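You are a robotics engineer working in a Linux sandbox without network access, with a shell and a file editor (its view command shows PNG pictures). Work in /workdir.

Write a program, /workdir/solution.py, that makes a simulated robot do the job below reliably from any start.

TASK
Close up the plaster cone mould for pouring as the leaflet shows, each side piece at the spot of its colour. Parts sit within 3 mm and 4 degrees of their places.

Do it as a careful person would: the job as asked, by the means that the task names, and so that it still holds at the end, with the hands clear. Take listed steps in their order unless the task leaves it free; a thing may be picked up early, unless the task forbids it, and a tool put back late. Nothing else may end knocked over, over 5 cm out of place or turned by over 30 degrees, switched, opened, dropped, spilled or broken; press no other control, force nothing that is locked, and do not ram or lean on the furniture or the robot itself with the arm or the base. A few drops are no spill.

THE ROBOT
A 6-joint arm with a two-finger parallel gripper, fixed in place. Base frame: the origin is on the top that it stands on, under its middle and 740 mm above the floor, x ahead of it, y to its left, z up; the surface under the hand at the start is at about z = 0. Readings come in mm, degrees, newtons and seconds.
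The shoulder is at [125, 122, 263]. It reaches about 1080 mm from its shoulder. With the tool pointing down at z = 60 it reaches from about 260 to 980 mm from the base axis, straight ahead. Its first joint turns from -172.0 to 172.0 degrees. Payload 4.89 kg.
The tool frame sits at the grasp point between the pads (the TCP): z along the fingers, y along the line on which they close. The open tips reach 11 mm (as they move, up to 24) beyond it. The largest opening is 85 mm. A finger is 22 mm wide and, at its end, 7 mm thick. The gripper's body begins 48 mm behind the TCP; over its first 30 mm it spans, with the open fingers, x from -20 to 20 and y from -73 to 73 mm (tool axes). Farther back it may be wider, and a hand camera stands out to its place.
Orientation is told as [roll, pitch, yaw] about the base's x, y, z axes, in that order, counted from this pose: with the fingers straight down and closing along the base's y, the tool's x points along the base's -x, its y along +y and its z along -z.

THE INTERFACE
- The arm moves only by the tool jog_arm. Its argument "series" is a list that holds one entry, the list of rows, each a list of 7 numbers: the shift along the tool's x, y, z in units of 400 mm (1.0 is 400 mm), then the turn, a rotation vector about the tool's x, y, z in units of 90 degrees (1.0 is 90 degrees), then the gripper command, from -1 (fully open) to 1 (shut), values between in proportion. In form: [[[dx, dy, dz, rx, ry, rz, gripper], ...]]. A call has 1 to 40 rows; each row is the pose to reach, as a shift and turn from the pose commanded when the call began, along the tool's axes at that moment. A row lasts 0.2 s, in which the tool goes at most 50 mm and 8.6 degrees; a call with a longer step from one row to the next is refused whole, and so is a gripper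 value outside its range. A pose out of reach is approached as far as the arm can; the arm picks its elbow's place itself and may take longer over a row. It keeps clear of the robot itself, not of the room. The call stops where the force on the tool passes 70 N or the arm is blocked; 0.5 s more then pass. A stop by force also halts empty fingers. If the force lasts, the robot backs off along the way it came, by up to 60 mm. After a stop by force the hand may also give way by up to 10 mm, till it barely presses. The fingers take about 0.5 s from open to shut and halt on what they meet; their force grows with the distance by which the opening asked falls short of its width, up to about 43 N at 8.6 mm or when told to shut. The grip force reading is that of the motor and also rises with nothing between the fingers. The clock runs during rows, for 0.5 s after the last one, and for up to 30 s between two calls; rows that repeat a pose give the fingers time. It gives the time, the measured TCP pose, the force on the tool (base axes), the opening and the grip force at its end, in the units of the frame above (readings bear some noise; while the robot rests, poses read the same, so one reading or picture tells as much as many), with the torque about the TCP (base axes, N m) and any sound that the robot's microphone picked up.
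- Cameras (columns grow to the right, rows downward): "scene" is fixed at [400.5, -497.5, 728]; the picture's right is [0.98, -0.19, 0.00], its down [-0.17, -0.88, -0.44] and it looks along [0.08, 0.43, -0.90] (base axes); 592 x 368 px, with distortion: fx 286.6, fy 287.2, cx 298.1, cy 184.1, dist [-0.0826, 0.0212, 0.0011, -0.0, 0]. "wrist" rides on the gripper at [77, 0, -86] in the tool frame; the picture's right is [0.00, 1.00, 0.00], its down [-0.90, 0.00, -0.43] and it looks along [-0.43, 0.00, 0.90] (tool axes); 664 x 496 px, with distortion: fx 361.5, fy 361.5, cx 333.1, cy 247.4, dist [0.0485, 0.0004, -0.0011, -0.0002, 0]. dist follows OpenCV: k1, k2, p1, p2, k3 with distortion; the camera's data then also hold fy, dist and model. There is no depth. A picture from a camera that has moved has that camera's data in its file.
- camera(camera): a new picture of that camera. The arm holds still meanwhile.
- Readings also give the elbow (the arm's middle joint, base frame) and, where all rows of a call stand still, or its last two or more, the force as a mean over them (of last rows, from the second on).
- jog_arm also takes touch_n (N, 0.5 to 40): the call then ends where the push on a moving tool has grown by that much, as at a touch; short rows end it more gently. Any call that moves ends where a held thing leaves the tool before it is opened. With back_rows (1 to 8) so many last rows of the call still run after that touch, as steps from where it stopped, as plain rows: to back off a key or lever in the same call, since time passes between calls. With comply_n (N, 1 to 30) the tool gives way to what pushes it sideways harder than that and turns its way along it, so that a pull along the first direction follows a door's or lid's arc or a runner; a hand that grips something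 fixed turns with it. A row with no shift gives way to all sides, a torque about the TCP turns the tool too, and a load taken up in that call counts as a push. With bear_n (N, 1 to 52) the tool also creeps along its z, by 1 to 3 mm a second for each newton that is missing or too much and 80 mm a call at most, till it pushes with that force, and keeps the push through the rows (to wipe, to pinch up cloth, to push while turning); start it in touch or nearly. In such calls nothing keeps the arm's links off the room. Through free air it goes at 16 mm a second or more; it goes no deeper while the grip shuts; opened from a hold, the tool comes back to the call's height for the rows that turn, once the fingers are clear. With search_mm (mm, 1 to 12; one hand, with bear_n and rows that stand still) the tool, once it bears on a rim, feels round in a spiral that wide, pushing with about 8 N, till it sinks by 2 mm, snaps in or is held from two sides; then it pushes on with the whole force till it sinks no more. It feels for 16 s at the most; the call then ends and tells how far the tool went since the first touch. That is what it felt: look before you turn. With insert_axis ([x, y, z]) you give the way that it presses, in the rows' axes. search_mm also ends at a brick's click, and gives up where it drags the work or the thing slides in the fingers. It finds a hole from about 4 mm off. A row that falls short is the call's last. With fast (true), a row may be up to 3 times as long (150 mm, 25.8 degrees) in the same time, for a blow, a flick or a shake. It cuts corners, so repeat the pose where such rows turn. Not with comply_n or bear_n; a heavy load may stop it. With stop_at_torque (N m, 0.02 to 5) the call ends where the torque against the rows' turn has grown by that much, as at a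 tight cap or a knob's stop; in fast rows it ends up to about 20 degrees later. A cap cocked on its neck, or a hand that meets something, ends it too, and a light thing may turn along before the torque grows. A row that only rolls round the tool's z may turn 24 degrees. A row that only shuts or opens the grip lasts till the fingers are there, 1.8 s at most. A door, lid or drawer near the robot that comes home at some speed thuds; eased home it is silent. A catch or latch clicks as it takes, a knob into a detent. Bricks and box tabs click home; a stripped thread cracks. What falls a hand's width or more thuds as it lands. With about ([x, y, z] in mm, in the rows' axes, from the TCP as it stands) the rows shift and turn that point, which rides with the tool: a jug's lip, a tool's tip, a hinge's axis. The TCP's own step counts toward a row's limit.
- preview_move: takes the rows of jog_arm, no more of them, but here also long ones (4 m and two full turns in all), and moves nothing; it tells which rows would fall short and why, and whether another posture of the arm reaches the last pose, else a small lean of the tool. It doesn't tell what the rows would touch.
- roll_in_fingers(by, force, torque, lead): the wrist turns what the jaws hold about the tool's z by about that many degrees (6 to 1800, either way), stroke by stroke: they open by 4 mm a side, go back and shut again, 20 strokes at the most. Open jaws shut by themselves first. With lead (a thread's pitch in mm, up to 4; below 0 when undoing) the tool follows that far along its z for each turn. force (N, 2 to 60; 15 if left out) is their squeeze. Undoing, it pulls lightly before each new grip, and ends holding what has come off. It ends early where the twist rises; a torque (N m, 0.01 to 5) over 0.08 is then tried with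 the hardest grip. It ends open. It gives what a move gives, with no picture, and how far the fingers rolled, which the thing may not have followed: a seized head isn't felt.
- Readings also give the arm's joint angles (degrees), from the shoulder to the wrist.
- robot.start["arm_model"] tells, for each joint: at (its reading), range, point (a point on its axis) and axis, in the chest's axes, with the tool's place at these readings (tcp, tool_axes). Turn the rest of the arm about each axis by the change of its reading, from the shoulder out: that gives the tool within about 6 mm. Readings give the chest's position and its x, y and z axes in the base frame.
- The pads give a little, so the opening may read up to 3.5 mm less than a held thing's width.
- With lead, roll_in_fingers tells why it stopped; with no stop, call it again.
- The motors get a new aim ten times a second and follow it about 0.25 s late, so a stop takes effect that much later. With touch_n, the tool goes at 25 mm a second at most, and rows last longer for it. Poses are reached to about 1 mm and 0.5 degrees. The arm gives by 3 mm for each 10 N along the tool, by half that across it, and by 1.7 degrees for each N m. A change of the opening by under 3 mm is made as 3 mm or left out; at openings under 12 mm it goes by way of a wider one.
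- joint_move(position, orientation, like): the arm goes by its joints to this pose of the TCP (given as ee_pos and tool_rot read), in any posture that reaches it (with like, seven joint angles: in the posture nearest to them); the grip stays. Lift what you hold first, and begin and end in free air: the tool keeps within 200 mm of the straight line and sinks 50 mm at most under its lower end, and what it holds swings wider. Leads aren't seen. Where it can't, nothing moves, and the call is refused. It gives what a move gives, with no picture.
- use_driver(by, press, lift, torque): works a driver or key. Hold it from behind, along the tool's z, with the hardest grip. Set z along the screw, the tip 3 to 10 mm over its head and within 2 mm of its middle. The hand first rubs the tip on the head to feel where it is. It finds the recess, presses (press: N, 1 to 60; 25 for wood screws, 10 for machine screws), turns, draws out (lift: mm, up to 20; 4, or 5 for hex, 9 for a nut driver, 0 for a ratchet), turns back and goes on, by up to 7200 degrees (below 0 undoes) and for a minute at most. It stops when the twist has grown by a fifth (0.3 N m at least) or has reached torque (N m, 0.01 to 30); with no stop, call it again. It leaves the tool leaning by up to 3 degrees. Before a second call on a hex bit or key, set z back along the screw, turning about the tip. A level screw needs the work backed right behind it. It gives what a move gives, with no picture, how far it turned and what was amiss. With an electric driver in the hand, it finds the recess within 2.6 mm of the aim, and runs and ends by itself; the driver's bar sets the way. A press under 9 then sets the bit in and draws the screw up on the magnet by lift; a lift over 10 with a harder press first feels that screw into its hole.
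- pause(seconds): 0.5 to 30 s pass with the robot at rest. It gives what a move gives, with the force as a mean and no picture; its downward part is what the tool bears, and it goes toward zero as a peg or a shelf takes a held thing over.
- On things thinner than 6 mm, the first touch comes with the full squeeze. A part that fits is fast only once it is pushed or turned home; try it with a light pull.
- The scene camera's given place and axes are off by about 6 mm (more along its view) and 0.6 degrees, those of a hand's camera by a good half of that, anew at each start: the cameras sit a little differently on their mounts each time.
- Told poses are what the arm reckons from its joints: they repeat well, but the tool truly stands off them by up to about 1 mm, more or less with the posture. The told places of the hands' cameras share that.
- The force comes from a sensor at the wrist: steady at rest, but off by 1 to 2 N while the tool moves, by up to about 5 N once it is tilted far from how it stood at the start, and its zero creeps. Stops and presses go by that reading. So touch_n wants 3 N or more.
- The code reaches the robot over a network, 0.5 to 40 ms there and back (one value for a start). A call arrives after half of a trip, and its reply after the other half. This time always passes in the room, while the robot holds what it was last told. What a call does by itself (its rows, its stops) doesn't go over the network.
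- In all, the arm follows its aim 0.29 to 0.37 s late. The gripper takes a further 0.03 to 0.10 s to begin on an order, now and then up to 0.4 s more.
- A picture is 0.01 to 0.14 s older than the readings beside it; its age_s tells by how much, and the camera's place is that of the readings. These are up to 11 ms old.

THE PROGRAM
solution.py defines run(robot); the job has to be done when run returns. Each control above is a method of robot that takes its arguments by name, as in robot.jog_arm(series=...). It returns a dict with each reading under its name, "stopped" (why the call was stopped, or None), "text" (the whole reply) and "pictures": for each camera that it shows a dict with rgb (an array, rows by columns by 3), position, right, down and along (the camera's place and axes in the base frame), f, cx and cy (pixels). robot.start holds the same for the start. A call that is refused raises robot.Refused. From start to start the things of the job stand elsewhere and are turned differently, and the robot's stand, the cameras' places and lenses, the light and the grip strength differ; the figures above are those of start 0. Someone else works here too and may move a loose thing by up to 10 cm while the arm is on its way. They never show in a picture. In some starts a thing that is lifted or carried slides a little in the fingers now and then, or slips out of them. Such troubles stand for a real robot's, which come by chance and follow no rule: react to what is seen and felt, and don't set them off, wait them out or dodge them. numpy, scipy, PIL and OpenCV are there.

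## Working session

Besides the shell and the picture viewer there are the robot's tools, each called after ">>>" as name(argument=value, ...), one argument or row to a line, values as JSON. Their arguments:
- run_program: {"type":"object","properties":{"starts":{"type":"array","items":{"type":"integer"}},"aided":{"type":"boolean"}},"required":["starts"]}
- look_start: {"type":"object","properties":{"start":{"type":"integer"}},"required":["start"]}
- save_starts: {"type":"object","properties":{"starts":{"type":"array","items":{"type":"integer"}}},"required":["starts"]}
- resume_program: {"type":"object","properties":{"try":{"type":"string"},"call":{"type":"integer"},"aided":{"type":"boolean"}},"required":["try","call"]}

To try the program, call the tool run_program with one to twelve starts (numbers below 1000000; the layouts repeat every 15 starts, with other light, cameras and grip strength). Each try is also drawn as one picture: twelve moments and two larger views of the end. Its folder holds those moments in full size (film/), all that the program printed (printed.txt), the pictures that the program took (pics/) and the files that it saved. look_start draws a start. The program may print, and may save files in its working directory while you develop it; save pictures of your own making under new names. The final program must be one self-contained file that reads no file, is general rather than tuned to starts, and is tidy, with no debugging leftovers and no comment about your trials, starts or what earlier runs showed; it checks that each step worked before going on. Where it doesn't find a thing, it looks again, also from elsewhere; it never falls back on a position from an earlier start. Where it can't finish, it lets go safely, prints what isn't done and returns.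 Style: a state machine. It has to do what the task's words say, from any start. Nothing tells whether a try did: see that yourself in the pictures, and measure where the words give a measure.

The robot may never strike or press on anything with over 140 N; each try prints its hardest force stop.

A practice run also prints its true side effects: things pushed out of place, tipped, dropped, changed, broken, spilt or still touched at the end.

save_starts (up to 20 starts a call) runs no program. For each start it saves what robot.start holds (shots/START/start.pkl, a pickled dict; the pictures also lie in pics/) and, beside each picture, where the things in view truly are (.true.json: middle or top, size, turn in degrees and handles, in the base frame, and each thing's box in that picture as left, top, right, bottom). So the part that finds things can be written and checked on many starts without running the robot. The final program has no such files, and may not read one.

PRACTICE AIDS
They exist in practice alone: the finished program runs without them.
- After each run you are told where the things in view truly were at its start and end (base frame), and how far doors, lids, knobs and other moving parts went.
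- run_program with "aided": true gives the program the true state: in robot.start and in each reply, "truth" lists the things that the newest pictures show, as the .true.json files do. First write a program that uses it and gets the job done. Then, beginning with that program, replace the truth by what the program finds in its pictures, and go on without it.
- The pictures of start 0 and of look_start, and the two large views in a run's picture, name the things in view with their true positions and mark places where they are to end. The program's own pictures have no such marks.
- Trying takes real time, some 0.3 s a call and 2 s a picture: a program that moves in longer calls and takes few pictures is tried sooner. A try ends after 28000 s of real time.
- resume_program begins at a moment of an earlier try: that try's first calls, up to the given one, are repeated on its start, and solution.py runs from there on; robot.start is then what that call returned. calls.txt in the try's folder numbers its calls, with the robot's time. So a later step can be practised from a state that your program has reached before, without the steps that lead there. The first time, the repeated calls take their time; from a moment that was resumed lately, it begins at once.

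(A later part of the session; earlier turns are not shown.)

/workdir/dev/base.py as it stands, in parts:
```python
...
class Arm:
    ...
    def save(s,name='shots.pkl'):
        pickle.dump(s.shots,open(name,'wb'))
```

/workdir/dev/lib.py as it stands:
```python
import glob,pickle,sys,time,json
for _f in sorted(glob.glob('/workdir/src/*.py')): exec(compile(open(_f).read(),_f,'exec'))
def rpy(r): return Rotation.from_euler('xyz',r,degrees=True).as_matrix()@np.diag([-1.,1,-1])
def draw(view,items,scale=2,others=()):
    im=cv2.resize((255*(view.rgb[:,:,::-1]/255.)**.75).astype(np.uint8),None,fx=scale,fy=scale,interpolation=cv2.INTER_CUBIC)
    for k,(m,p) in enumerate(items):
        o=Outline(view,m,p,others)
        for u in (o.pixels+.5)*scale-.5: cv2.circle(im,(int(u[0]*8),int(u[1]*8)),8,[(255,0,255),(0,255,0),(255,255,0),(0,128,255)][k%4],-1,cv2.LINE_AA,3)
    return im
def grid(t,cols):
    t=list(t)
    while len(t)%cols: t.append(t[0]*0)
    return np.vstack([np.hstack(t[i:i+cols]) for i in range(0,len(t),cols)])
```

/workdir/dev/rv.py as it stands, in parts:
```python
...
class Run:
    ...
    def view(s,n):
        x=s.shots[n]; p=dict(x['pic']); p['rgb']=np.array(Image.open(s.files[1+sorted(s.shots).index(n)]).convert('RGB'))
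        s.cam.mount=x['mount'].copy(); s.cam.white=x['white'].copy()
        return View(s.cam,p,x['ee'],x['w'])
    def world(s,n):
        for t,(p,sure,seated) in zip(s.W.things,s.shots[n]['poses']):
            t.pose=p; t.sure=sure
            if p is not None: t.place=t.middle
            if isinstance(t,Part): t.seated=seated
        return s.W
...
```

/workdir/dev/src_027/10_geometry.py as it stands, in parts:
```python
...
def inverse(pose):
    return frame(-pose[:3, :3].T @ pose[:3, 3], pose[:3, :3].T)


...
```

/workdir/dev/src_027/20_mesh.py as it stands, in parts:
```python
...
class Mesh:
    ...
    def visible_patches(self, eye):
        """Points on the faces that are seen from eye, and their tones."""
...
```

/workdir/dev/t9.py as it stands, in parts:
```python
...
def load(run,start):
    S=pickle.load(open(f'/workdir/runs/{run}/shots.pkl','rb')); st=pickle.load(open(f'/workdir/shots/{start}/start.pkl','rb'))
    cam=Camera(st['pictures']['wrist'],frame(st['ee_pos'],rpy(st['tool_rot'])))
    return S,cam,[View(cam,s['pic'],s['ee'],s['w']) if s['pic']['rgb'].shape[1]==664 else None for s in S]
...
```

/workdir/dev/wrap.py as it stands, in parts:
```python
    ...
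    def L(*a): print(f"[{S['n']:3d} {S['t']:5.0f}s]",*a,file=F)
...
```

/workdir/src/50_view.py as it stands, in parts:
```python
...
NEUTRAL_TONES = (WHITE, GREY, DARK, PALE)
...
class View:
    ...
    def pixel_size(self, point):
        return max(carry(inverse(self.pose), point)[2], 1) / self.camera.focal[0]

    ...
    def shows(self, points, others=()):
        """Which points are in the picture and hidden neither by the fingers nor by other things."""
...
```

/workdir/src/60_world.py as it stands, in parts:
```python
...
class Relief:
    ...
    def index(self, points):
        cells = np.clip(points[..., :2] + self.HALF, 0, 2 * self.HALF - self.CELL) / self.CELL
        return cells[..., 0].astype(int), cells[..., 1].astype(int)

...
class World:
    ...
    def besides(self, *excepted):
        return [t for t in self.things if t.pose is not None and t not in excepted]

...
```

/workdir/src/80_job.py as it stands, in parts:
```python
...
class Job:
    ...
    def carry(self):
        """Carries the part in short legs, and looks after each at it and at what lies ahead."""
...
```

```bash
cd /workdir/runs && awk '/LOCATE hoop/{f=1} f' 031_start228/log.txt | cut -c1-230 | head -90
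```

```text
[270   380s] LOCATE hoop cpu 70
[273   389s]    look_at [255.5 -18.9   9.2] (340,) [ 14. 270. 154.  -8. -18. 115.]
[273   389s]    measure hoop n1 0.85 sh 1.00 moved [ 0.3 -1.   0.1]  true [256.0, -19.0, 9.0] 155.0 0
[273   389s] PLAN hoop cpu 70
[273   389s]    move foot hoop [255.8 -19.9   9.3] yaw 155.0 tilt 0.0 true [256.0, -19.0, 9.0] 155.0 0 pick [-37. 310.  -5. -18.  -4. -12.] put [ 48. 470.  74. -13. -13. -46.] open 34 cost 0
[273   389s] PICK hoop cpu 70
[275   393s]    measure hoop n1 0.85 sh 0.95 moved [1.3 0.5 0.2]  true [256.0, -19.0, 9.0] 155.0 0
[277   394s]    measure hoop n1 0.70 sh 0.79 moved [ 0.1 -0.4 -0.2]  true [256.0, -19.0, 9.0] 155.0 0
[281   398s]    watch 0.80 sh 0.68 w 18.0 hold [ 0.2 -1.1 -0.8] [-2.1  0.2 -0.4] low -0.9 at [256.6 -20.5  10.2]  true [256.0, -20.0, 9.0] 155.0 0 Fz -0.4
[281   398s] CARRY hoop cpu 71
[283   400s]    watch 0.81 sh 0.68 w 18.0 hold [ 0.2 -1.  -0.9] [-2.1  0.1 -0.4] low 13.4 at [257.  -13.   24.6]  true [256.0, -13.0, 24.0] 155.0 0 Fz -1.9
[285   402s]    watch 0.80 sh 0.68 w 18.0 hold [ 0.2 -1.1 -0.9] [-2.1  0.1 -0.4] low 12.2 at [256.9  28.1  23.4]  true [256.0, 28.0, 22.0] 166.0 0 Fz -0.9
[287   403s]    watch 0.80 sh 0.68 w 18.0 hold [ 0.2 -1.  -0.9] [-2.   0.1 -0.4] low 13.6 at [256.9  59.2  24.2]  true [256.0, 60.0, 23.0] -177.0 1 Fz -0.7
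[289   405s]    watch 0.80 sh 0.68 w 18.0 hold [ 0.2 -1.  -0.9] [-1.9  0.1 -0.4] low 13.4 at [260.5  93.7  24. ]  true [260.0, 94.0, 23.0] -160.0 0 Fz 0.3
[291   406s]    watch 0.74 sh 0.68 w 18.0 hold [ 0.1 -0.5 -0.8] [-0.9  0.1 -0.1] low 19.3 at [276.8 123.6  28.5]  true [276.0, 123.0, 28.0] -144.0 1 Fz -0.1
[293   408s]    watch 0.78 sh 0.65 w 18.0 hold [ 0.2 -1.  -0.9] [-2.1  0.1 -0.5] low 74.7 at [283.  141.8  86.2]  true [282.0, 141.0, 85.0] -134.0 0 Fz -0.4
[295   410s]    watch 0.82 sh 0.69 w 18.0 hold [ 0.2  1.  -0.9] [ 2.1 -0.1  1. ] low 127.4 at [284.1 163.7 140. ]  true [284.0, 163.0, 139.0] -124.0 2 Fz 0.1
[297   412s]    watch 0.79 sh 0.69 w 18.0 hold [ 0.2  1.1 -0.9] [ 2.3 -0.   1.1] low 136.3 at [284.7 196.1 146. ]  true [285.0, 195.0, 145.0] -107.0 3 Fz 0.1
[299   413s]    watch 0.77 sh 0.69 w 18.0 hold [ 0.2  1.2 -0.8] [2.3 0.1 1. ] low 136.6 at [285.3 228.5 145.8]  true [286.0, 228.0, 145.0] -91.0 3 Fz 0.2
[301   415s]    watch 0.75 sh 0.69 w 18.0 hold [ 0.2  1.2 -0.7] [2.3 0.1 1. ] low 136.6 at [284.5 281.3 146.1]  true [285.0, 281.0, 145.0] -84.0 3 Fz 0.6
[303   416s]    watch 0.74 sh 0.69 w 18.0 hold [ 0.3  0.1 -0.9] [ 0.1 -0.1  0.2] low 134.7 at [285.2 295.6 146.3]  true [285.0, 296.0, 146.0] -84.0 3 Fz 0.1
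[303   416s] PLACE hoop cpu 73
[305   417s]    watch 0.87 sh 0.69 w 18.0 hold [ 0.3  1.2 -0.9] [ 2.3 -0.   1. ] low 134.9 at [284.3 296.6 146.3]  true [285.0, 296.0, 146.0] -84.0 0 Fz 0.9
[305   417s]    align 0.83 sh 0.89 foot moved [-0.5 -0.2  0.6] [ 0.  -0.   0.1] part off [-0.2  0.2 57.9] [ 2.7  0.2 -0.1]
[307   418s]    watch 0.79 sh 0.69 w 18.0 hold [ 0.3  1.1 -0.8] [ 2.3 -0.   1. ] low 127.7 at [285.1 295.8 137. ]  true [286.0, 296.0, 136.0] -84.0 3 Fz 0.5
[307   418s]    align 0.81 sh 0.83 foot moved [ 0.1  0.1 -0.5] [-0.1 -0.  -0. ] part off [ 0.7  0.1 49.2] [-0.1 -0.  -0.2]
[312   426s]    stop: stopped in row 18: the force on the tool changed by as much as was ask [279.2 367.5 107.6] [-0.4  1.  -0.2] w 18.0
[313   426s]    watch 0.89 sh 0.10 w 18.0 hold [ 0.3  1.1 -0.8] [ 2.3 -0.   1. ] low 80.6 at [284.9 296.7  90. ]  true [286.0, 297.0, 90.0] -84.0 2 Fz -0.2
[315   429s]    watch 0.78 sh 0.69 w 18.0 hold [ 0.1  1.1 -1. ] [2.6 0.4 1. ] low 127.8 at [284.1 296.6 137.5]  true [285.0, 296.0, 137.0] -84.0 2 Fz -0.2
[315   429s]    align 0.82 sh 0.83 foot moved [-0.3 -0.  -0.7] [-0.   0.   0.1] part off [ 0.1 -0.8 50.3] [ 0.  -0.6 -0.4]
[318   435s]    stop: stopped in row 18: the force on the tool changed by as much as was ask [278.9 367.5 107.5] [-0.2  0.3  1.9] w 18.0
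[319   435s]    watch 0.91 sh 0.10 w 18.0 hold [ 0.1  1.1 -1. ] [2.6 0.4 1. ] low 80.6 at [284.8 296.9  90.1]  true [285.0, 297.0, 89.0] -84.0 2 Fz 1.9
[321   437s]    watch 0.78 sh 0.69 w 18.0 hold [ 0.1  1.1 -0.9] [2.5 0.5 0.9] low 126.8 at [284.8 295.9 136.1]  true [285.0, 296.0, 136.0] -84.0 2 Fz 0.2
[321   437s]    align 0.78 sh 0.83 foot moved [ 0.4  0.2 -0.4] [0.  0.  0.1] part off [ 0.4 -0.3 49.3] [ 0.  -0.2 -0.4]
[326   445s]    stop: stopped in row 18: the force on the tool changed by as much as was ask [279.  366.4 106.4] [ 0.  -0.3  1.1] w 18.0
[327   445s]    watch 0.78 sh 0.09 w 18.0 hold [ 0.1  1.1 -0.9] [2.5 0.5 0.9] low 79.7 at [285.  295.8  88.8]  true [286.0, 296.0, 88.0] -84.0 1 Fz 1.1
[329   448s]    watch 0.75 sh 0.69 w 18.0 hold [ 0.1  0.9 -1.2] [2.5 0.6 0.7] low 127.1 at [285.8 295.7 136.8]  true [286.0, 296.0, 136.0] -84.0 2 Fz -0.4
[329   448s]    align 0.73 sh 0.84 foot moved [ 0.2 -0.2 -0.4] [0.  0.  0.1] part off [ 0.5  0.8 50.3] [-0.3 -0.3  0.1]
[334   455s]    stop: stopped in row 18: the force on the tool changed by as much as was ask [278.1 367.7 106.5] [-0.9  0.1  1.2] w 18.0
[335   455s]    watch 0.75 sh 0.12 w 18.0 hold [ 0.1  0.9 -1.2] [2.5 0.6 0.7] low 79.9 at [284.  297.2  89.1]  true [285.0, 297.0, 88.0] -84.0 1 Fz 1.2
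[337   458s]    watch 0.77 sh 0.69 w 18.0 hold [-0.   1.5 -1. ] [3.5 0.8 1. ] low 126.0 at [284.8 296.4 135.7]  true [285.0, 296.0, 135.0] -84.0 2 Fz -0.6
[337   458s]    align 0.72 sh 0.83 foot moved [-0.1  0.3 -0.1] [0. 0. 0.] part off [-0.3 -0.2 49.4] [ 0.8 -0.4 -0.2]
[342   466s]    stop: stopped in row 17: the force on the tool changed by as much as was ask [279.7 366.5 107.2] [-0.9  0.2 -0.1] w 18.0
[343   466s]    watch 0.90 sh 0.10 w 18.0 hold [-0.   1.5 -1. ] [3.5 0.8 1. ] low 80.7 at [285.5 296.   89.8]  true [286.0, 296.0, 89.0] -84.0 2 Fz -0.1
[345   468s]    watch 0.79 sh 0.68 w 18.0 hold [-0.   1.5 -1. ] [3.4 0.9 1. ] low 126.4 at [285.2 295.6 136. ]  true [286.0, 296.0, 135.0] -84.0 3 Fz -0.4
[345   468s]    align 0.70 sh 0.86 foot moved [ 0.1 -0.1 -0.2] [-0.   0.  -0.1] part off [ 0.4  0.  49.9] [-0.1 -0.5  0.2]
[349   475s]    stop: stopped in row 18: the force on the tool changed by as much as was ask [279.2 366.7 107.1] [-0.4  0.6  1.1] w 18.4
[350   475s]    watch 0.94 sh 0.10 w 18.4 hold [-0.   1.5 -1. ] [3.4 0.9 1. ] low 80.5 at [284.4 296.2  89.7]  true [285.0, 296.0, 89.0] -84.0 2 Fz 1.1
[350   475s]   HALT in place : the hoop does not go home
[350   475s] RECOVER hoop cpu 75
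[352   476s]    watch 0.92 sh 0.10 w 18.4 hold [-0.   1.5 -1. ] [3.4 0.9 1. ] low 80.5 at [284.4 296.1  89.7]  true [285.0, 296.0, 89.0] -84.0 2 Fz 0.8
[353   477s]    stop: stopped in row 2: the force on the tool changed by as much as was aske [278.9 367.  106.7] [-0.7  0.6  1.4] w 18.4
[353   477s]    let go, off [-0.6 -0.7  3.3] [ 0.3 -0.1 -0.4]
[355   480s] INSPECT hoop cpu 76
[357   482s]    look_at [284.1 296.5  89.4] (380,) [ 28. 307. 323.  -4.  -3. -32.]
[358   484s]    search hoop e1 0.75 [227.  261.1  99.8] tilt 89  true [285.0, 296.0, 87.0] -84.0 0
[360   494s]    look_at [227.  261.1  99.8] (260,) [ 47. 326. 213.  -2.  -7. 107.]
[362   498s]    look_at [227.  261.1  99.8] (260,) [ 39. 392. 207. -19.  -7. -20.]
[364   501s]    look_at [227.  261.1  99.8] (260,) [  20.  313.  212.   -6.    5. -140.]
[364   501s]    measure hoop n3 0.32 sh 1.00 moved [ 0.5 -0.9 -2.8]  true [285.0, 296.0, 87.0] -84.0 0
[367   504s]    look_at [284.1 296.5  89.4] (380,) [  28.  363.  324.    4.   -4. -133.]
[367   504s]    search hoop e0 0.54 [299.8 295.4 127.4] tilt 6  true [285.0, 296.0, 87.0] -84.0 0
[368   506s]    search hoop e1 0.72 [367.6 279.4  74.6] tilt 93  true [285.0, 296.0, 87.0] -84.0 0
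[371   518s]    look_at [367.6 279.4  74.6] (260,) [ 23. 390. 196.  -1.   5.  82.]
[373   521s]    look_at [367.6 279.4  74.6] (260,) [ 23. 397. 197.  -5.  -1. -17.]
[375   525s]    look_at [367.6 279.4  74.6] (260,) [  24.  397.  196.    2.   -5. -116.]
[375   525s]    measure hoop n3 0.26 sh 0.97 moved [-1.3  1.  -5.6]  true [285.0, 296.0, 87.0] -84.0 0
[379   532s]    look_at [284.1 296.5  89.4] (380,) [ 38. 347. 324.  -1.   5.  78.]
[379   532s]    search hoop e0 0.59 [273.4 304.4 122.2] tilt 4  true [285.0, 296.0, 87.0] -84.0 0
[381   535s]    look_at [273.4 304.4 122.2] (260,) [ 33. 342. 244.  -1.   5.  73.]
[383   538s]    look_at [273.4 304.4 122.2] (260,) [ 34. 352. 244.  -5.  -2. -26.]
[385   542s]    look_at [273.4 304.4 122.2] (260,) [  35.  348.  243.    3.   -5. -126.]
[385   542s]    measure hoop n3 0.41 sh 0.81 moved [  5.6  -5.  -12.9]  true [285.0, 296.0, 87.0] -84.0 0
[386   543s]    search hoop e1 0.78 [258.1 357.6 100.8] tilt 93  true [285.0, 296.0, 87.0] -84.0 0
[389   552s]    look_at [258.1 357.6 100.8] (260,) [ 41. 381. 222.  -0.   5.  81.]
[391   556s]    look_at [258.1 357.6 100.8] (260,) [ 41. 391. 223.  -5.  -1. -19.]
[393   560s]    look_at [258.1 357.6 100.8] (260,) [  43.  389.  222.    2.   -5. -117.]
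[393   560s]    measure hoop n3 0.29 sh 0.97 moved [ 0.3  1.1 -6.6]  true [285.0, 296.0, 87.0] -84.0 0
[394   561s]    search hoop e2 0.60 [263.5 363.8 114.6] tilt 84  true [285.0, 296.0, 87.0] -84.0 0
[397   578s]    look_at [263.5 363.8 114.6] (260,) [ 41. 388. 237.  -0.   5.  81.]
[399   582s]    look_at [263.5 363.8 114.6] (260,) [ 42. 400. 236.  -5.  -2. -19.]
[401   585s]    look_at [263.5 363.8 114.6] (260,) [  43.  399.  236.    2.   -5. -117.]
[401   585s]    measure hoop n3 0.29 sh 1.00 moved [-0.8 -1.  -3.2]  true [285.0, 296.0, 87.0] -84.0 0
[405   595s]    look_at [284.1 296.5  89.4] (380,) [ 35. 386. 324.   5.   2. 155.]
[405   595s]    search hoop e0 0.49 [291.7 306.4 121.1] tilt 2  true [285.0, 296.0, 87.0] -84.0 0
[406   598s]    search hoop e1 0.82 [344.1 310.7  94.2] tilt 91  true [285.0, 296.0, 87.0] -84.0 0
[408   604s]    look_at [344.1 310.7  94.2] (260,) [ 28. 394. 216.  -0.   5.  88.]
[410   607s]    look_at [344.1 310.7  94.2] (260,) [ 29. 402. 217.  -5.  -1. -11.]
[412   611s]    look_at [344.1 310.7  94.2] (260,) [  30.  403.  215.    2.   -5. -110.]
[412   611s]    measure hoop n3 0.30 sh 0.94 moved [  0.5  -1.2 -11.4]  true [285.0, 296.0, 87.0] -84.0 0
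```

```bash
cd /workdir/runs && awk '/PLACE yellow/{f=1} f' 031_start229/log.txt | cut -c1-230 | head -50; grep -n 'measure tip\|measure red' 031_start229/log.txt | cut -c1-200
```

```text
[269   513s] PLACE yellow piece cpu 147
[271   514s]    watch 0.75 sh 0.74 w 35.9 hold [0.4 0.7 0. ] [ 0.4 -0.1  0.6] low 46.4 at [ 413.2 -408.1   94. ]  true [413.0, -408.0, 94.0] 4.0 0 Fz -0.7
[271   514s]    align 0.72 sh 0.63 foot moved [ 0.   0.3 -0.8] [-0.1 -0.1  0.1] part off [-20.4 -20.6  18.7] [-0. -0.  0.]
[273   516s]    watch 0.75 sh 0.55 w 35.9 hold [0.4 0.7 0. ] [ 0.4 -0.2  0.6] low 40.1 at [ 429.1 -389.6   87.8]  true [429.0, -390.0, 88.0] 4.0 0 Fz -0.2
[273   516s]    align 0.71 sh 0.69 foot moved [0.1 0.2 0.2] [-0. -0.  0.] part off [-3.3 -3.6 12.4] [-0.  -0.1 -0. ]
[275   517s]    watch 0.77 sh 0.56 w 35.9 hold [0.3 0.7 0.1] [ 0.5 -0.2  0.6] low 39.4 at [ 432.2 -386.5   87.1]  true [432.0, -387.0, 87.0] 4.0 0 Fz -0.3
[275   517s]    align 0.67 sh 0.72 foot moved [-0.2 -0.1  0.2] [-0. -0. -0.] part off [ 0.1 -0.6 11.4] [-0.1  0.1 -0. ]
[280   523s]    stop: stopped in row 6: the force on the tool changed by as much as was aske [ 430.6 -388.3  112.9] [1.6 0.4 1.2] w 35.9
[281   523s]    watch 0.74 sh 0.51 w 35.9 hold [0.  0.7 0.3] [ 0.7 -0.1  0.5] low 27.5 at [ 432.4 -386.7   75.2]  true [432.0, -386.0, 76.0] 4.0 0 Fz 1.2
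[281   523s]    let go, off [ 0.1 -0.8 -0.6] [-0.2  0.4  0.1]
[283   526s] INSPECT yellow piece cpu 148
[285   529s]    look_at [ 455.5 -358.3   76.5] (280,) [-47. 505. 218.   2.  -7.  73.]
[287   533s]    look_at [ 455.5 -358.3   76.5] (280,) [-68. 477. 217.   0.   7. -88.]
[287   533s]    measure foot n2 0.75 sh 1.00 moved [ 0.1 -0.2  0.5]  true [455.0, -359.0, 18.0] 4.0 0
[287   533s]    measure yellow piece n2 0.29 sh 0.97 moved [-0.6  0.8  0.2] off [-0.3  0.1 -0.2] [-0.1  0.1  0.2]  true [432.0, -386.0, 76.0] 4.0 0
[287   533s]    measure blue piece n2 0.80 sh 0.94 moved [0.1 0.4 0. ] off [-0.6  1.2 -0.3] [0.5 0.1 0.1]  true [428.0, -340.0, 76.0] 4.0 0
[287   533s]    measure red piece n2 0.50 sh 0.97 moved [ 0.3 -0.1  0.3] off [ 0.1  0.3 -0. ] [0.2 0.2 0.2]  true [477.0, -338.0, 76.0] 4.0 0
[287   533s]    measure tip insert n2 0.10 sh 0.46 moved [-0.1 -0.7 -0. ] off [0. 0. 0.] [-0.   0.  14.7]  true [456.0, -358.0, 32.0] 120.0 0
[287   533s]    review: red piece [ 477.  -337.9   76. ] yaw 4.3 tilt 0.2 true [477.0, -338.0, 76.0] 4.0 0 False
[287   533s] CHOOSE yellow piece cpu 151
[287   533s] LOCATE tip insert cpu 151
[289   538s]    look_at [ 455.8 -358.7   32.5] (380,) [-58. 477. 279.  -6.  -2. -18.]
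[289   538s]    review: red piece [ 478.4 -338.4   74.1] yaw 4.0 tilt 0.7 true [477.0, -338.0, 76.0] 4.0 0 True
[293   547s]    look_at [ 455.8 -358.7   32.5] (380,) [ -61.  527.  278.    3.   -5. -121.]
[293   547s]    review: yellow piece [ 432.3 -386.3   74.4] yaw 4.9 tilt 0.5 true [432.0, -386.0, 76.0] 4.0 0 True
[294   548s]    search tip insert e1 0.42 [ 455.4 -369.7  103. ] tilt 96  true [456.0, -358.0, 32.0] 120.0 0
[298   557s]    look_at [ 455.8 -358.7   32.5] (380,) [-53. 523. 279.  -0.   6.  87.]
[298   557s]    review: red piece [ 476.9 -338.7   73.6] yaw 4.2 tilt 0.6 true [477.0, -338.0, 76.0] 4.0 0 True
[298   557s]    review: yellow piece [ 432.3 -386.3   74.4] yaw 4.9 tilt 0.5 true [432.0, -386.0, 76.0] 4.0 0 False
[299   561s]    search tip insert e1 0.43 [ 465.9 -358.9   95.2] tilt 90  true [456.0, -358.0, 32.0] 120.0 0
[303   568s]    look_at [ 455.8 -358.7   32.5] (380,) [-55. 558. 279.   5.   1. 164.]
[303   568s]    review: red piece [ 476.3 -336.8   73.7] yaw 3.8 tilt 0.6 true [477.0, -338.0, 76.0] 4.0 0 True
[303   568s]    review: yellow piece [ 431.  -386.4   74.1] yaw 5.3 tilt 0.4 true [432.0, -386.0, 76.0] 4.0 0 True
[304   570s]    search tip insert e1 0.41 [ 465.6 -364.5   65.8] tilt 90  true [456.0, -358.0, 32.0] 120.0 0
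[305   571s]    search tip insert e2 0.41 [ 455.7 -367.   100.8] tilt 97  true [456.0, -358.0, 32.0] 120.0 0
[309   581s]    look_at [ 455.8 -358.7   32.5] (380,) [-61. 488. 279.  -3.  -5. -61.]
[309   581s]    review: yellow piece [ 431.  -386.4   74.1] yaw 5.3 tilt 0.4 true [432.0, -386.0, 76.0] 4.0 0 False
[310   584s]    search tip insert e1 0.40 [ 447.3 -350.6   96.1] tilt 89  true [456.0, -358.0, 32.0] 120.0 0
[311   586s]    search tip insert e2 0.44 [ 446.6 -353.9  104. ] tilt 105  true [456.0, -358.0, 32.0] 120.0 0
[314   589s]    look_at [ 460.1 -377.     0. ] (450,) [-64. 489. 312.  -3.  -5. -64.]
[314   589s]    search tip insert e1 0.53 [ 442.9 -353.6  110.1] tilt 93  true [456.0, -358.0, 32.0] 120.0 0
[316   594s]    look_at [ 758.9 -324.2    0. ] (450,) [-39. 716. 312.  -3.  -5. -59.]
[318   601s]    look_at [ 108.8 -457.3    0. ] (450,) [-104.  376.  310.   -6.   -2.  -25.]
[320   607s]    look_at [ 526.8 -692.4    0. ] (450,) [-67. 762. 312.  -5.  -3. -28.]
[320   607s]    search tip insert e1 0.41 [ 726.4 -466.7   36.4] tilt 87  true [456.0, -358.0, 32.0] 120.0 0
[322   614s]    look_at [876.8 -53.5   0. ] (450,) [-16. 751. 313.  -5.  -3. -36.]
[324   621s]    look_at [ 826.8 -558.1    0. ] (450,) [-50. 755. 284.   7.   4. -30.]
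[327   632s]    look_at [310.1  85.9   0. ] (450,) [ -18.  268.  311.    6.   -2. -158.]
[329   640s]    look_at [ 145.1 -767.3    0. ] (450,) [ -96.  814.  311.    5.   -2. -156.]
[329   640s]    search tip insert e1 0.49 [   2.2 -693.1   14.7] tilt 90  true [456.0, -358.0, 32.0] 120.0 0
51:[ 78   214s]    measure tip insert n1 0.90 sh 1.00 moved [-0. -0.  0.]  true [366.0, -508.0, 12.0] 97.0 0
57:[ 82   228s]    measure tip insert n1 0.83 sh 1.00 moved [-0.2  0.1 -0. ]  true [366.0, -508.0, 12.0] 97.0 0
59:[ 84   230s]    measure tip insert n1 0.87 sh 1.00 moved [-0.2 -0.2  0.1]  true [366.0, -508.0, 12.0] 97.0 0
80:[115   266s]    measure tip insert n2 0.84 sh 0.88 moved [ 0.3  0.5 -0.6] off [ 0.2  0.7 -0. ] [-0.   0.  14.7]  true [456.0, -358.0, 32.0] 120.0 0
85:[117   270s]    measure red piece n1 0.24 sh 1.00 moved [-0.5  2.2  0.2]  true [238.0, -258.0, 48.0] 56.0 0
92:[125   290s]    measure red piece n1 0.83 sh 1.00 moved [0.1 0.2 0.2]  true [238.0, -258.0, 48.0] 56.0 0
93:[127   292s]    measure red piece n1 0.79 sh 1.00 moved [-0.1 -0.1 -0.7]  true [238.0, -258.0, 48.0] 56.0 0
115:[161   328s]    measure red piece n2 0.45 sh 1.00 moved [-0.5 -0.1  0.6] off [ 0.1  0.1 -0. ] [0.1 0.  0.2]  true [477.0, -338.0, 76.0] 4.0 0
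116:[161   328s]    measure tip insert n2 0.86 sh 0.74 moved [ 0.2 -0.5  0. ] off [0.3 0.2 0. ] [ 0.   0.  14.8]  true [456.0, -358.0, 32.0] 120.0 0
130:[174   369s]    measure red piece n3 0.75 sh 1.00 moved [-0.1  0.2 -0.6]  true [477.0, -338.0, 76.0] 4.0 0
169:[223   431s]    measure red piece n2 0.49 sh 0.98 moved [ 0.   0.  -0.1] off [ 0.   0.2 -0.1] [0.2 0.2 0.1]  true [477.0, -338.0, 76.0] 4.0 0
170:[223   431s]    measure tip insert n2 0.75 sh 0.45 moved [-0.2  0.5  0. ] off [0.2 0.7 0. ] [-0.   0.  14.7]  true [456.0, -358.0, 32.0] 120.0 0
177:[230   447s]    measure red piece n3 0.80 sh 1.00 moved [-0.2  0.1 -0.2]  true [477.0, -338.0, 76.0] 4.0 0
222:[287   533s]    measure red piece n2 0.50 sh 0.97 moved [ 0.3 -0.1  0.3] off [ 0.1  0.3 -0. ] [0.2 0.2 0.2]  true [477.0, -338.0, 76.0] 4.0 0
223:[287   533s]    measure tip insert n2 0.10 sh 0.46 moved [-0.1 -0.7 -0. ] off [0. 0. 0.] [-0.   0.  14.7]  true [456.0, -358.0, 32.0] 120.0 0
266:[346   711s]    measure tip insert n3 0.11 sh 1.00 moved [-2.1 -4.6 -5.2]  true [456.0, -358.0, 32.0] 120.0 0
281:[370   798s]    measure tip insert n3 0.10 sh 1.00 moved [  1.2   1.6 -11.5]  true [456.0, -358.0, 32.0] 120.0 0
```

```bash
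cd /workdir && cat src/50_view.py; for d in runs/031_* runs/028_*; do echo -n "${d: -3}:"; awk '/CARRY hoop/{f=1} f&&/watch/{for(i=1;i<NF;i++) if($i=="w") printf " %s", $(i+1); exit}' $d/log.txt; echo -n "; "; done
```

```text
# ---------------------------------------------------------------- pictures

ANY = (-9, 9)
TONE_RANGES = {                                     # hue, saturation and lightness, against white
    WHITE: ((-180, 180), (0, 0.1), (-0.5, 9)), GREY: ((-180, 180), (0, 0.075), (-1.7, 9)),
    DARK: ((-180, 180), (0, 0.15), (-9, -0.85)), RED: ((-10, 17), (0.62, 9), ANY),
    BLUE: ((-170, -130), (0.35, 9), ANY), YELLOW: ((40, 60), (0.3, 9), ANY), GREEN: ((90, 160), (0.3, 9), ANY),
    SALMON: ((8, 25), (0.38, 1.3), ANY), BROWN: ((15, 32), (0.33, 0.8), (-9, -0.55)),
    PALE: ((-180, 180), (0, 0.27), (-0.85, 9))}     # and lighter than what is round it
SHADED_RANGES = {RED: ((-22, 10), (0.28, 9), (-9, -1.6)), GREEN: ((100, 170), (0.2, 9), (-9, -1.6))}
NEUTRAL_TONES = (WHITE, GREY, DARK, PALE)
EDGE_WAYS = 8
TABLE_RADIUS = 1150                                 # what lies farther from the robot is background


class Camera:
    """The wrist camera: its lens, its white, and where it sits on the tool."""

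    def __init__(self, picture, tool):
        self.focal = np.array([picture["f"], picture.get("fy", picture["f"])])
        self.centre = np.array([picture["cx"], picture["cy"]])
        self.size = np.array(picture["rgb"].shape[1::-1])
        matrix = np.array([[self.focal[0], 0, self.centre[0]], [0, self.focal[1], self.centre[1]], [0, 0, 1]])
        self.maps = cv2.initUndistortRectifyMap(matrix, np.array(picture.get("dist", np.zeros(5)), float), None,
                                                matrix, tuple(map(int, self.size)), cv2.CV_32FC1)
        self.whole = np.all([(m >= 1) & (m <= n - 2) for m, n in zip(self.maps, self.size)], axis=0)
        self.told_mount = inverse(tool) @ frame(picture["position"], self.axes_of(picture))
        self.mount = self.told_mount.copy()
        self.white = np.zeros(3)

    @staticmethod
    def axes_of(picture):
        return Rotation.from_matrix(np.array([picture["right"], picture["down"], picture["along"]]).T).as_matrix()

    def learn_white(self, colours):
        lightness = colours.min(axis=1)
        white = np.median(colours[lightness >= np.percentile(lightness, 98.5)], axis=0)
        if white.min() > self.white.min():
            self.white = white


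class View:
    """One picture, freed of distortion, with the pose of the tool that took it."""

    def __init__(self, camera, picture, position, opening):
        self.camera = camera
        self.tool = frame(position, Camera.axes_of(picture) @ camera.told_mount[:3, :3].T)
        self.fingers = finger_mesh(round(min(max(opening, 0), 85)))
        self.rgb = cv2.remap(picture["rgb"], *camera.maps, cv2.INTER_CUBIC, borderMode=cv2.BORDER_REPLICATE)
        self.smooth = cv2.GaussianBlur(self.rgb.astype(np.float32), (0, 0), 0.7)
        self.near = length(self.on_level(np.indices(camera.size).T, 100)) < TABLE_RADIUS
        camera.learn_white((self.smooth * self.near[..., None])[::2, ::2].reshape(-1, 3))

    @property
    def pose(self):
        return self.tool @ self.camera.mount

    @property
    def eye(self):
        return self.pose[:3, 3]

    def project(self, points):
        local = carry(inverse(self.pose), points)
        return local[..., :2] / np.maximum(local[..., 2:], 1) * self.camera.focal + self.camera.centre

    def on_level(self, pixels, z):
        """The points at height z that these pixels show."""
        flat = (np.asarray(pixels, float) - self.camera.centre) / self.camera.focal
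        rays = np.concatenate([flat, np.ones_like(flat[..., :1])], axis=-1) @ self.pose[:3, :3].T
        return self.eye + rays * (z - self.eye[2]) / np.minimum(rays[..., 2:], -1e-3)

    def pixel_size(self, point):
        return max(carry(inverse(self.pose), point)[2], 1) / self.camera.focal[0]

    def index(self, points):
        """Rows and columns of the pixels that show points, held within the picture."""
        pixels = np.clip(self.project(points) + 0.5, 0, self.camera.size - 1).astype(int)
        return pixels[..., 1], pixels[..., 0]

    def shows(self, points, others=()):
        """Which points are in the picture and hidden neither by the fingers nor by other things."""
        pixels = self.project(points)
        shown = ((pixels > 4) & (pixels < self.camera.size - 5)).all(axis=1) & self.camera.whole[self.index(points)]
        for mesh, pose in [(self.fingers, self.tool)] + [(t.mesh, t.pose) for t in others]:
            eye, local = carry(inverse(pose), self.eye), carry(inverse(pose), points)
            behind = shown & (length(np.cross(unit(local - eye), mesh.middle - eye)) < mesh.radius)
            if behind.any():
                shown[behind] = ~mesh.hides(eye, local[behind])
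        return shown

    def silhouette(self, mesh, pose):
        mask = np.zeros(self.rgb.shape[:2], np.uint8)
        triangles = carry(pose, mesh.triangles)
        triangles = triangles[((triangles - self.eye) @ self.pose[:3, 2] > 10).all(axis=1)]
        for corners in self.project(triangles).round().astype(np.int32):
            cv2.fillConvexPoly(mask, corners, 1)
        return mask > 0

    def unhidden(self):
        """The pixels that show the room rather than the fingers or nothing."""
        mask = self.camera.whole & ~self.silhouette(self.fingers, self.tool)
        return ndimage.binary_erosion(mask, iterations=2)

    def tones(self):
        """For each tone, the pixels that have it."""
        red, green, blue = np.log((cv2.GaussianBlur(self.smooth, (0, 0), 0.8) + 4) / (self.camera.white + 4)).T
        chroma = (red - (green + blue) / 2 + 0.866j * (green - blue)).T
        measures = np.angle(chroma, deg=True), np.abs(chroma), (red + green + blue).T / 3
        masks = np.zeros((len(TONE_RANGES), *chroma.shape), bool)
        for tone, ranges in (*TONE_RANGES.items(), *SHADED_RANGES.items()):
            within = [(low <= measure) & (measure <= high) for measure, (low, high) in zip(measures, ranges)]
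            masks[tone] |= np.all(within, axis=0) & self.unhidden
        grey = self.smooth.mean(axis=2)
        grey[~self.unhidden] = np.median(grey[self.unhidden])
        masks[PALE] &= grey > 1.25 * cv2.medianBlur(grey.astype(np.uint8), 141)
        return masks

    def paper(self):
        """1 within white patches, -1 beside them, 0 where the table can't be seen."""
        white = cv2.morphologyEx(self.tones[WHITE].astype(np.uint8), cv2.MORPH_CLOSE, np.ones((7, 7)))
        return np.where(self.unhidden & self.near, 2.0 * ndimage.binary_fill_holes(white) - 1, 0)

    def signs(self):
        """Maps of how near each pixel is to an edge of each way, and then to each tone."""
        lightness = np.sqrt(64 / (self.smooth.mean(axis=2, keepdims=True) + 8))
        slopes = sum(cv2.Sobel(self.smooth, cv2.CV_32F, *order) * factor
                     for order, factor in (((1, 0), 1), ((0, 1), 1j))) * lightness / 8
        doubled = (slopes ** 2).sum(axis=2)
        strength = np.abs(doubled) / (np.abs(doubled) + 4 ** 2)
        maps = [strength * np.maximum(np.cos(np.angle(doubled) - 2 * math.pi * k / EDGE_WAYS), 0) ** 3
                for k in range(EDGE_WAYS)]
        maps = [cv2.dilate(m.astype(np.float32), np.ones((3, 3))) for m in maps] + list(self.tones)
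        return np.array([np.where(self.unhidden, cv2.GaussianBlur(m.astype(np.float32), (0, 0), 1.3), 0.25)
                         for m in maps], np.float32)

    def edges_across(self, pixels, normals, reach):
        """For each pixel, the offsets and strengths of the four clearest edges that cross its
        normal within reach."""
        steps = np.arange(-reach - 1, reach + 1.01, 0.5)
        along = normals[:, ::-1] * (-1, 1)
        profile = 0
        for aside in (-2, -1, 0, 1, 2):
            at = (pixels + aside * along)[:, None] + steps[:, None] * normals[:, None]
            profile = profile + cv2.remap(self.smooth, at.astype(np.float32), None, cv2.INTER_LINEAR,
                                          borderMode=cv2.BORDER_REPLICATE) / 5
        slope = length(profile[:, 2:] - profile[:, :-2]) * np.sqrt(64 / (profile.mean(axis=(1, 2))[:, None] + 8))
        before, here, after = slope[:, :-2], slope[:, 1:-1], slope[:, 2:]
        offsets = steps[2:-2] + 0.25 * (before - after) / np.minimum(before - 2 * here + after, -1e-6)
        strengths = np.where((here >= before) & (here > after), here, 0)
        best = np.argsort(-strengths, axis=1)[:, :4]
        return np.take_along_axis(offsets, best, 1), np.take_along_axis(strengths, best, 1)


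class Outline:
    """The edges of a thing that one view should show, as pixels with their normals."""

    def __init__(self, view, mesh, pose, others=()):
        edges, weights = mesh.visible_edges(carry(inverse(pose), view.eye))
        shown = view.shows(carry(pose, mesh.points[edges]), others)
        self.share = shown.mean() if len(edges) else 0.0
        self.edges = edges[shown]
        self.points = carry(pose, mesh.points[self.edges])
        self.pixels = view.project(self.points)
        along = view.project(self.points + mesh.tangents[self.edges] @ pose[:3, :3].T) - self.pixels
        self.normals = unit(along)[:, ::-1] * (-1, 1)
        self.weights = np.minimum(length(along), 3) * weights[shown]

221: 18.0; 222: 18.0; 223: 18.1; 224: 2.9; 225: 18.0; 226: 18.0; 227: 18.1; 228: 18.0; 229:; 231: 18.0; 232: 17.9; 201: 18.1; 202: 18.1; 203: 18.0; 204: 18.0; 205: 17.8; 206: 18.0; 207: 18.0; 208: 18.0; 209: 2.7; 210: 18.1; 211: 18.0; 212: 18.0; 
```

```bash
cd /workdir/dev && python rv.py 031_start229 117 161 285 287 -p && cp img/z.png img/a.png && python rv.py 031_start228 283 299 305 307
```

```text
(no output)
```

View /workdir/dev/img/a.png

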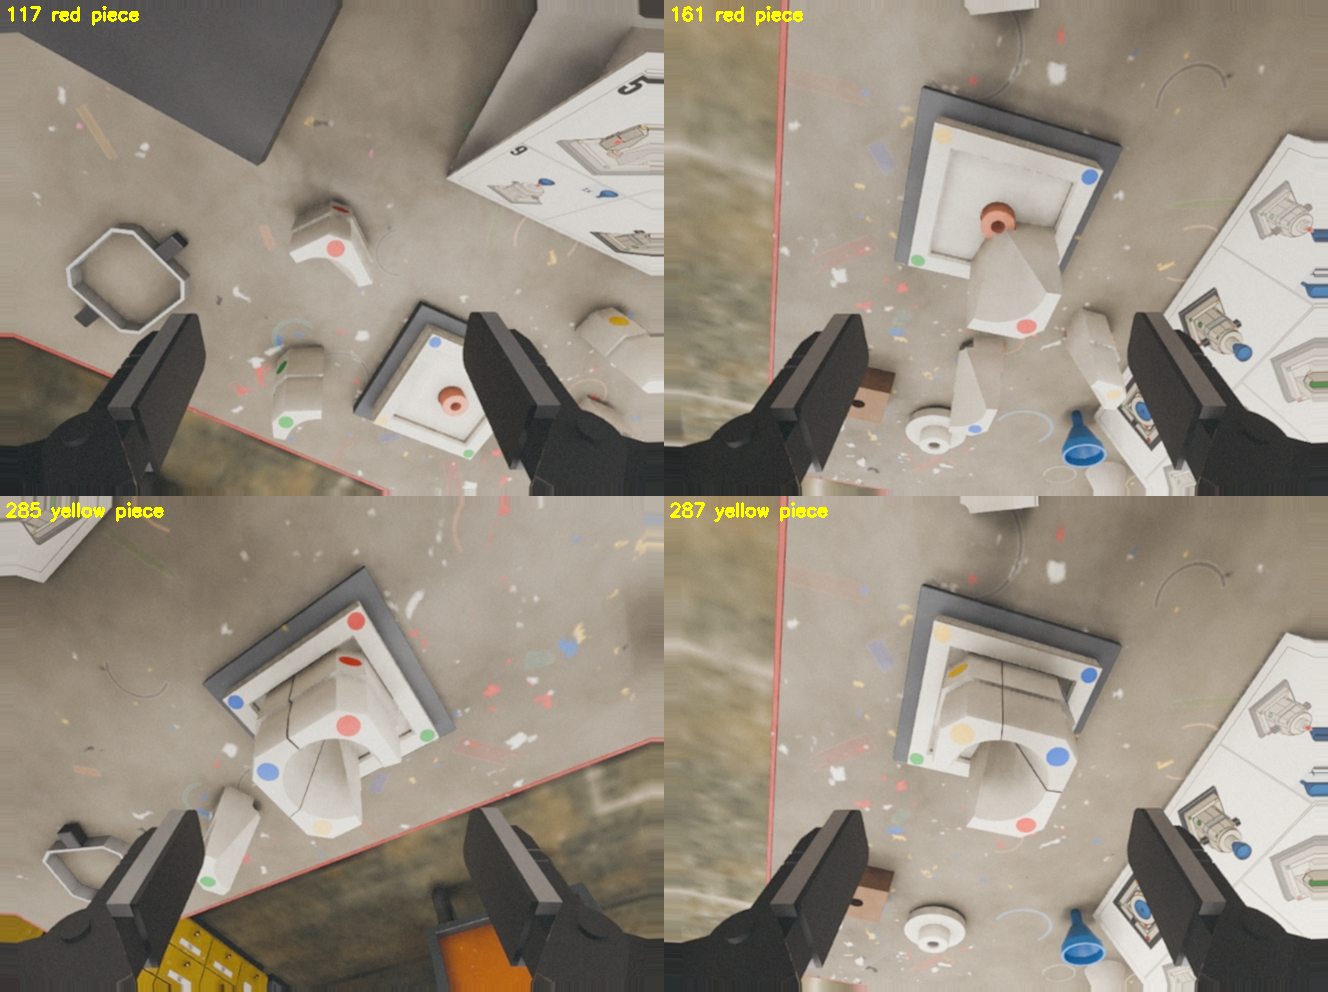

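View /workdir/dev/img/z.png

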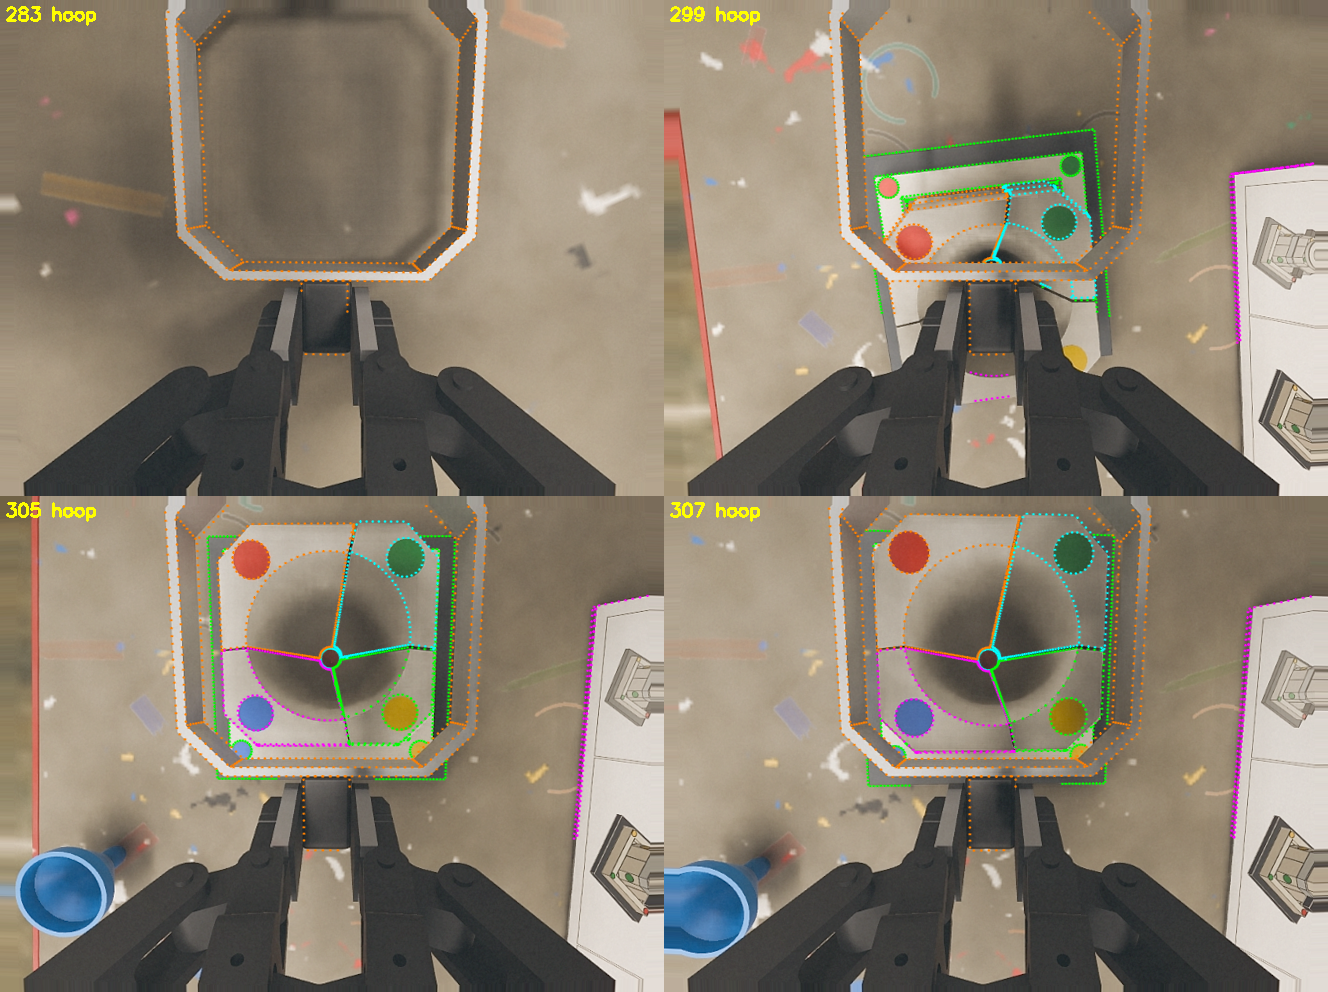

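```bash
cd /workdir/dev && cat > t43.py <<'E'
"""colour stats of coloured patches per run"""
from rv import *
out=[]
for d in sorted(sum((glob.glob(f'/workdir/runs/{p}') for p in sys.argv[2:]),[])):
    try: r=Run(d)
    except Exception: continue
    keys=sorted(r.shots); last=[k for k in keys if r.shots[k]['part']]
    if not last: continue
    keys=[k for k in keys if k>=last[0]]
    for n in keys[::5] if '229' not in d else keys[:110]:
        v=r.view(n); W=r.world(n)
        rgb=cv2.GaussianBlur(v.smooth,(0,0),0.8)
        for t in (W.foot,*W.parts):
            if t.pose is None or not t.sure or t.name==r.shots[n]['part'] and r.shots[n]['hold'] is not None and False: continue
            if t.name==r.shots[n]['part'] and r.shots[n]['hold'] is not None: pose=v.tool@r.shots[n]['hold']
            else: pose=t.pose
            if v.pixel_size(t.middle)>1.4: continue
            pts,tones=t.mesh.visible_patches(carry(inverse(pose),v.eye))
            if not len(pts): continue
            up=pts[:,2]>(t.mesh.vertices[:,2].max()-1)
            P=carry(pose,pts); sh=v.shows(P,[o for o in W.besides(t)])
            for tone in set(tones)-set(NEUTRAL_TONES):
                for u in (0,1):
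                    m=sh&(tones==tone)&(up==u)
                    if m.sum()>20:
                        c=np.median(rgb[v.index(P[m])],axis=0)
                        out.append((int(d[-3:]),n,W.things.index(t),tone,u,*c,*r.cam.white,v.tones[tone][v.index(P[m])].mean()))
np.save(sys.argv[1],np.array(out))
E
(python t43.py /tmp/c1.npy '031_*' '030_*' &) ; python t43.py /tmp/c2.npy '028_*' '027_*' '026_*'; sleep 5; ls -la /tmp/c?.npy
```

```text
-rw-r--r-- 1 agent agent 150080 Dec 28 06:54 /tmp/c2.npy
```

```bash
cd /workdir/dev && sleep 100; ls -la /tmp/c?.npy; cat > t44.py <<'E'
import numpy as np, matplotlib; matplotlib.use('Agg')
E
python t44.py 2>&1 | tail -1; cat > t44.py <<'E'
import numpy as np,cv2
D=np.vstack([np.load(f'/tmp/c{k}.npy') for k in (1,2)])
r,g,b=np.log((D[:,5:8]+4)/(D[:,8:11]+4)).T; ch=r-(g+b)/2+0.866j*(g-b); hue=np.angle(ch,deg=True); sat=abs(ch); L=(r+g+b)/3
names={1:'red',2:'blue',3:'yellow',4:'green',5:'salmon'}
ims=[]
for t in names:
    m=D[:,3]==t; row=[]
    h0={1:0,2:-150,3:50,4:125,5:15}[t]
    for which in (0,1):
        im=np.full((300,390,3),255,np.uint8)
        for k in np.arange(-3,.1,.5): x=int((k+3.2)*115); cv2.line(im,(x,0),(x,300),(220,220,220)); cv2.putText(im,f'{k:.1f}',(x,295),0,.35,(0,0,0))
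        for k in (np.arange(0,2.1,.25) if which==0 else range(-40,41,10)):
            y=int(285-k*135) if which==0 else int(150-k*3.4); cv2.line(im,(0,y),(390,y),(220,220,220)); cv2.putText(im,f'{k+h0*which:.2f}',(0,y),0,.35,(0,0,0))
        for i in np.flatnonzero(m):
            y=285-sat[i]*135 if which==0 else 150-(hue[i]-h0)*3.4
            cv2.circle(im,(int((L[i]+3.2)*115),int(y)),1 if D[i,11]>.5 else 2,(0,0,255) if D[i,11]<=.5 else (200,120,0) if D[i,0]==229 else (60,60,60),-1)
        cv2.putText(im,names[t],(150,15),0,.5,(0,0,0)); row.append(im)
    ims.append(np.vstack(row))
cv2.imwrite('img/z.png',np.hstack(ims))
for s in sorted(set(D[:,0])):
    m=D[:,0]==s; print(int(s),D[m][-1,8:11].round(),f'{(D[m,11]<.5).mean():.2f}',end=' | ')
E
python t44.py
```

```text
-rw-r--r-- 1 agent agent 205184 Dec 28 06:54 /tmp/c1.npy
-rw-r--r-- 1 agent agent 150080 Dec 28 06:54 /tmp/c2.npy
ModuleNotFoundError: No module named 'matplotlib'
126 [238. 221. 205.] 0.04 | 129 [255. 255. 255.] 0.05 | 130 [249. 236. 219.] 0.03 | 134 [207. 197. 190.] 0.08 | 136 [242. 234. 222.] 0.07 | 150 [232. 213. 198.] 0.04 | 201 [214. 207. 198.] 0.05 | 202 [224. 219. 216.] 0.04 | 203 [246. 242. 233.] 0.03 | 204 [253. 248. 241.] 0.04 | 205 [229. 213. 195.] 0.00 | 206 [237. 232. 225.] 0.11 | 207 [223. 211. 198.] 0.02 | 208 [220. 219. 210.] 0.06 | 209 [235. 220. 202.] 0.01 | 210 [240. 233. 229.] 0.07 | 211 [209. 200. 189.] 0.06 | 212 [247. 231. 221.] 0.05 | 213 [218. 206. 192.] 0.01 | 215 [217. 213. 212.] 0.06 | 216 [219. 217. 204.] 0.06 | 217 [221. 210. 201.] 0.06 | 218 [248. 233. 217.] 0.05 | 219 [233. 220. 209.] 0.06 | 220 [228. 224. 215.] 0.01 | 221 [236. 222. 214.] 0.07 | 222 [214. 212. 208.] 0.06 | 223 [212. 201. 193.] 0.06 | 224 [230. 208. 196.] 0.10 | 225 [254. 254. 244.] 0.04 | 226 [207. 198.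 188.] 0.05 | 227 [252. 248. 241.] 0.13 | 228 [253. 250. 240.] 0.11 | 229 [234. 231. 224.] 0.37 | 231 [235. 231. 222.] 0.02 | 232 [243. 222. 201.] 0.01 | 
```

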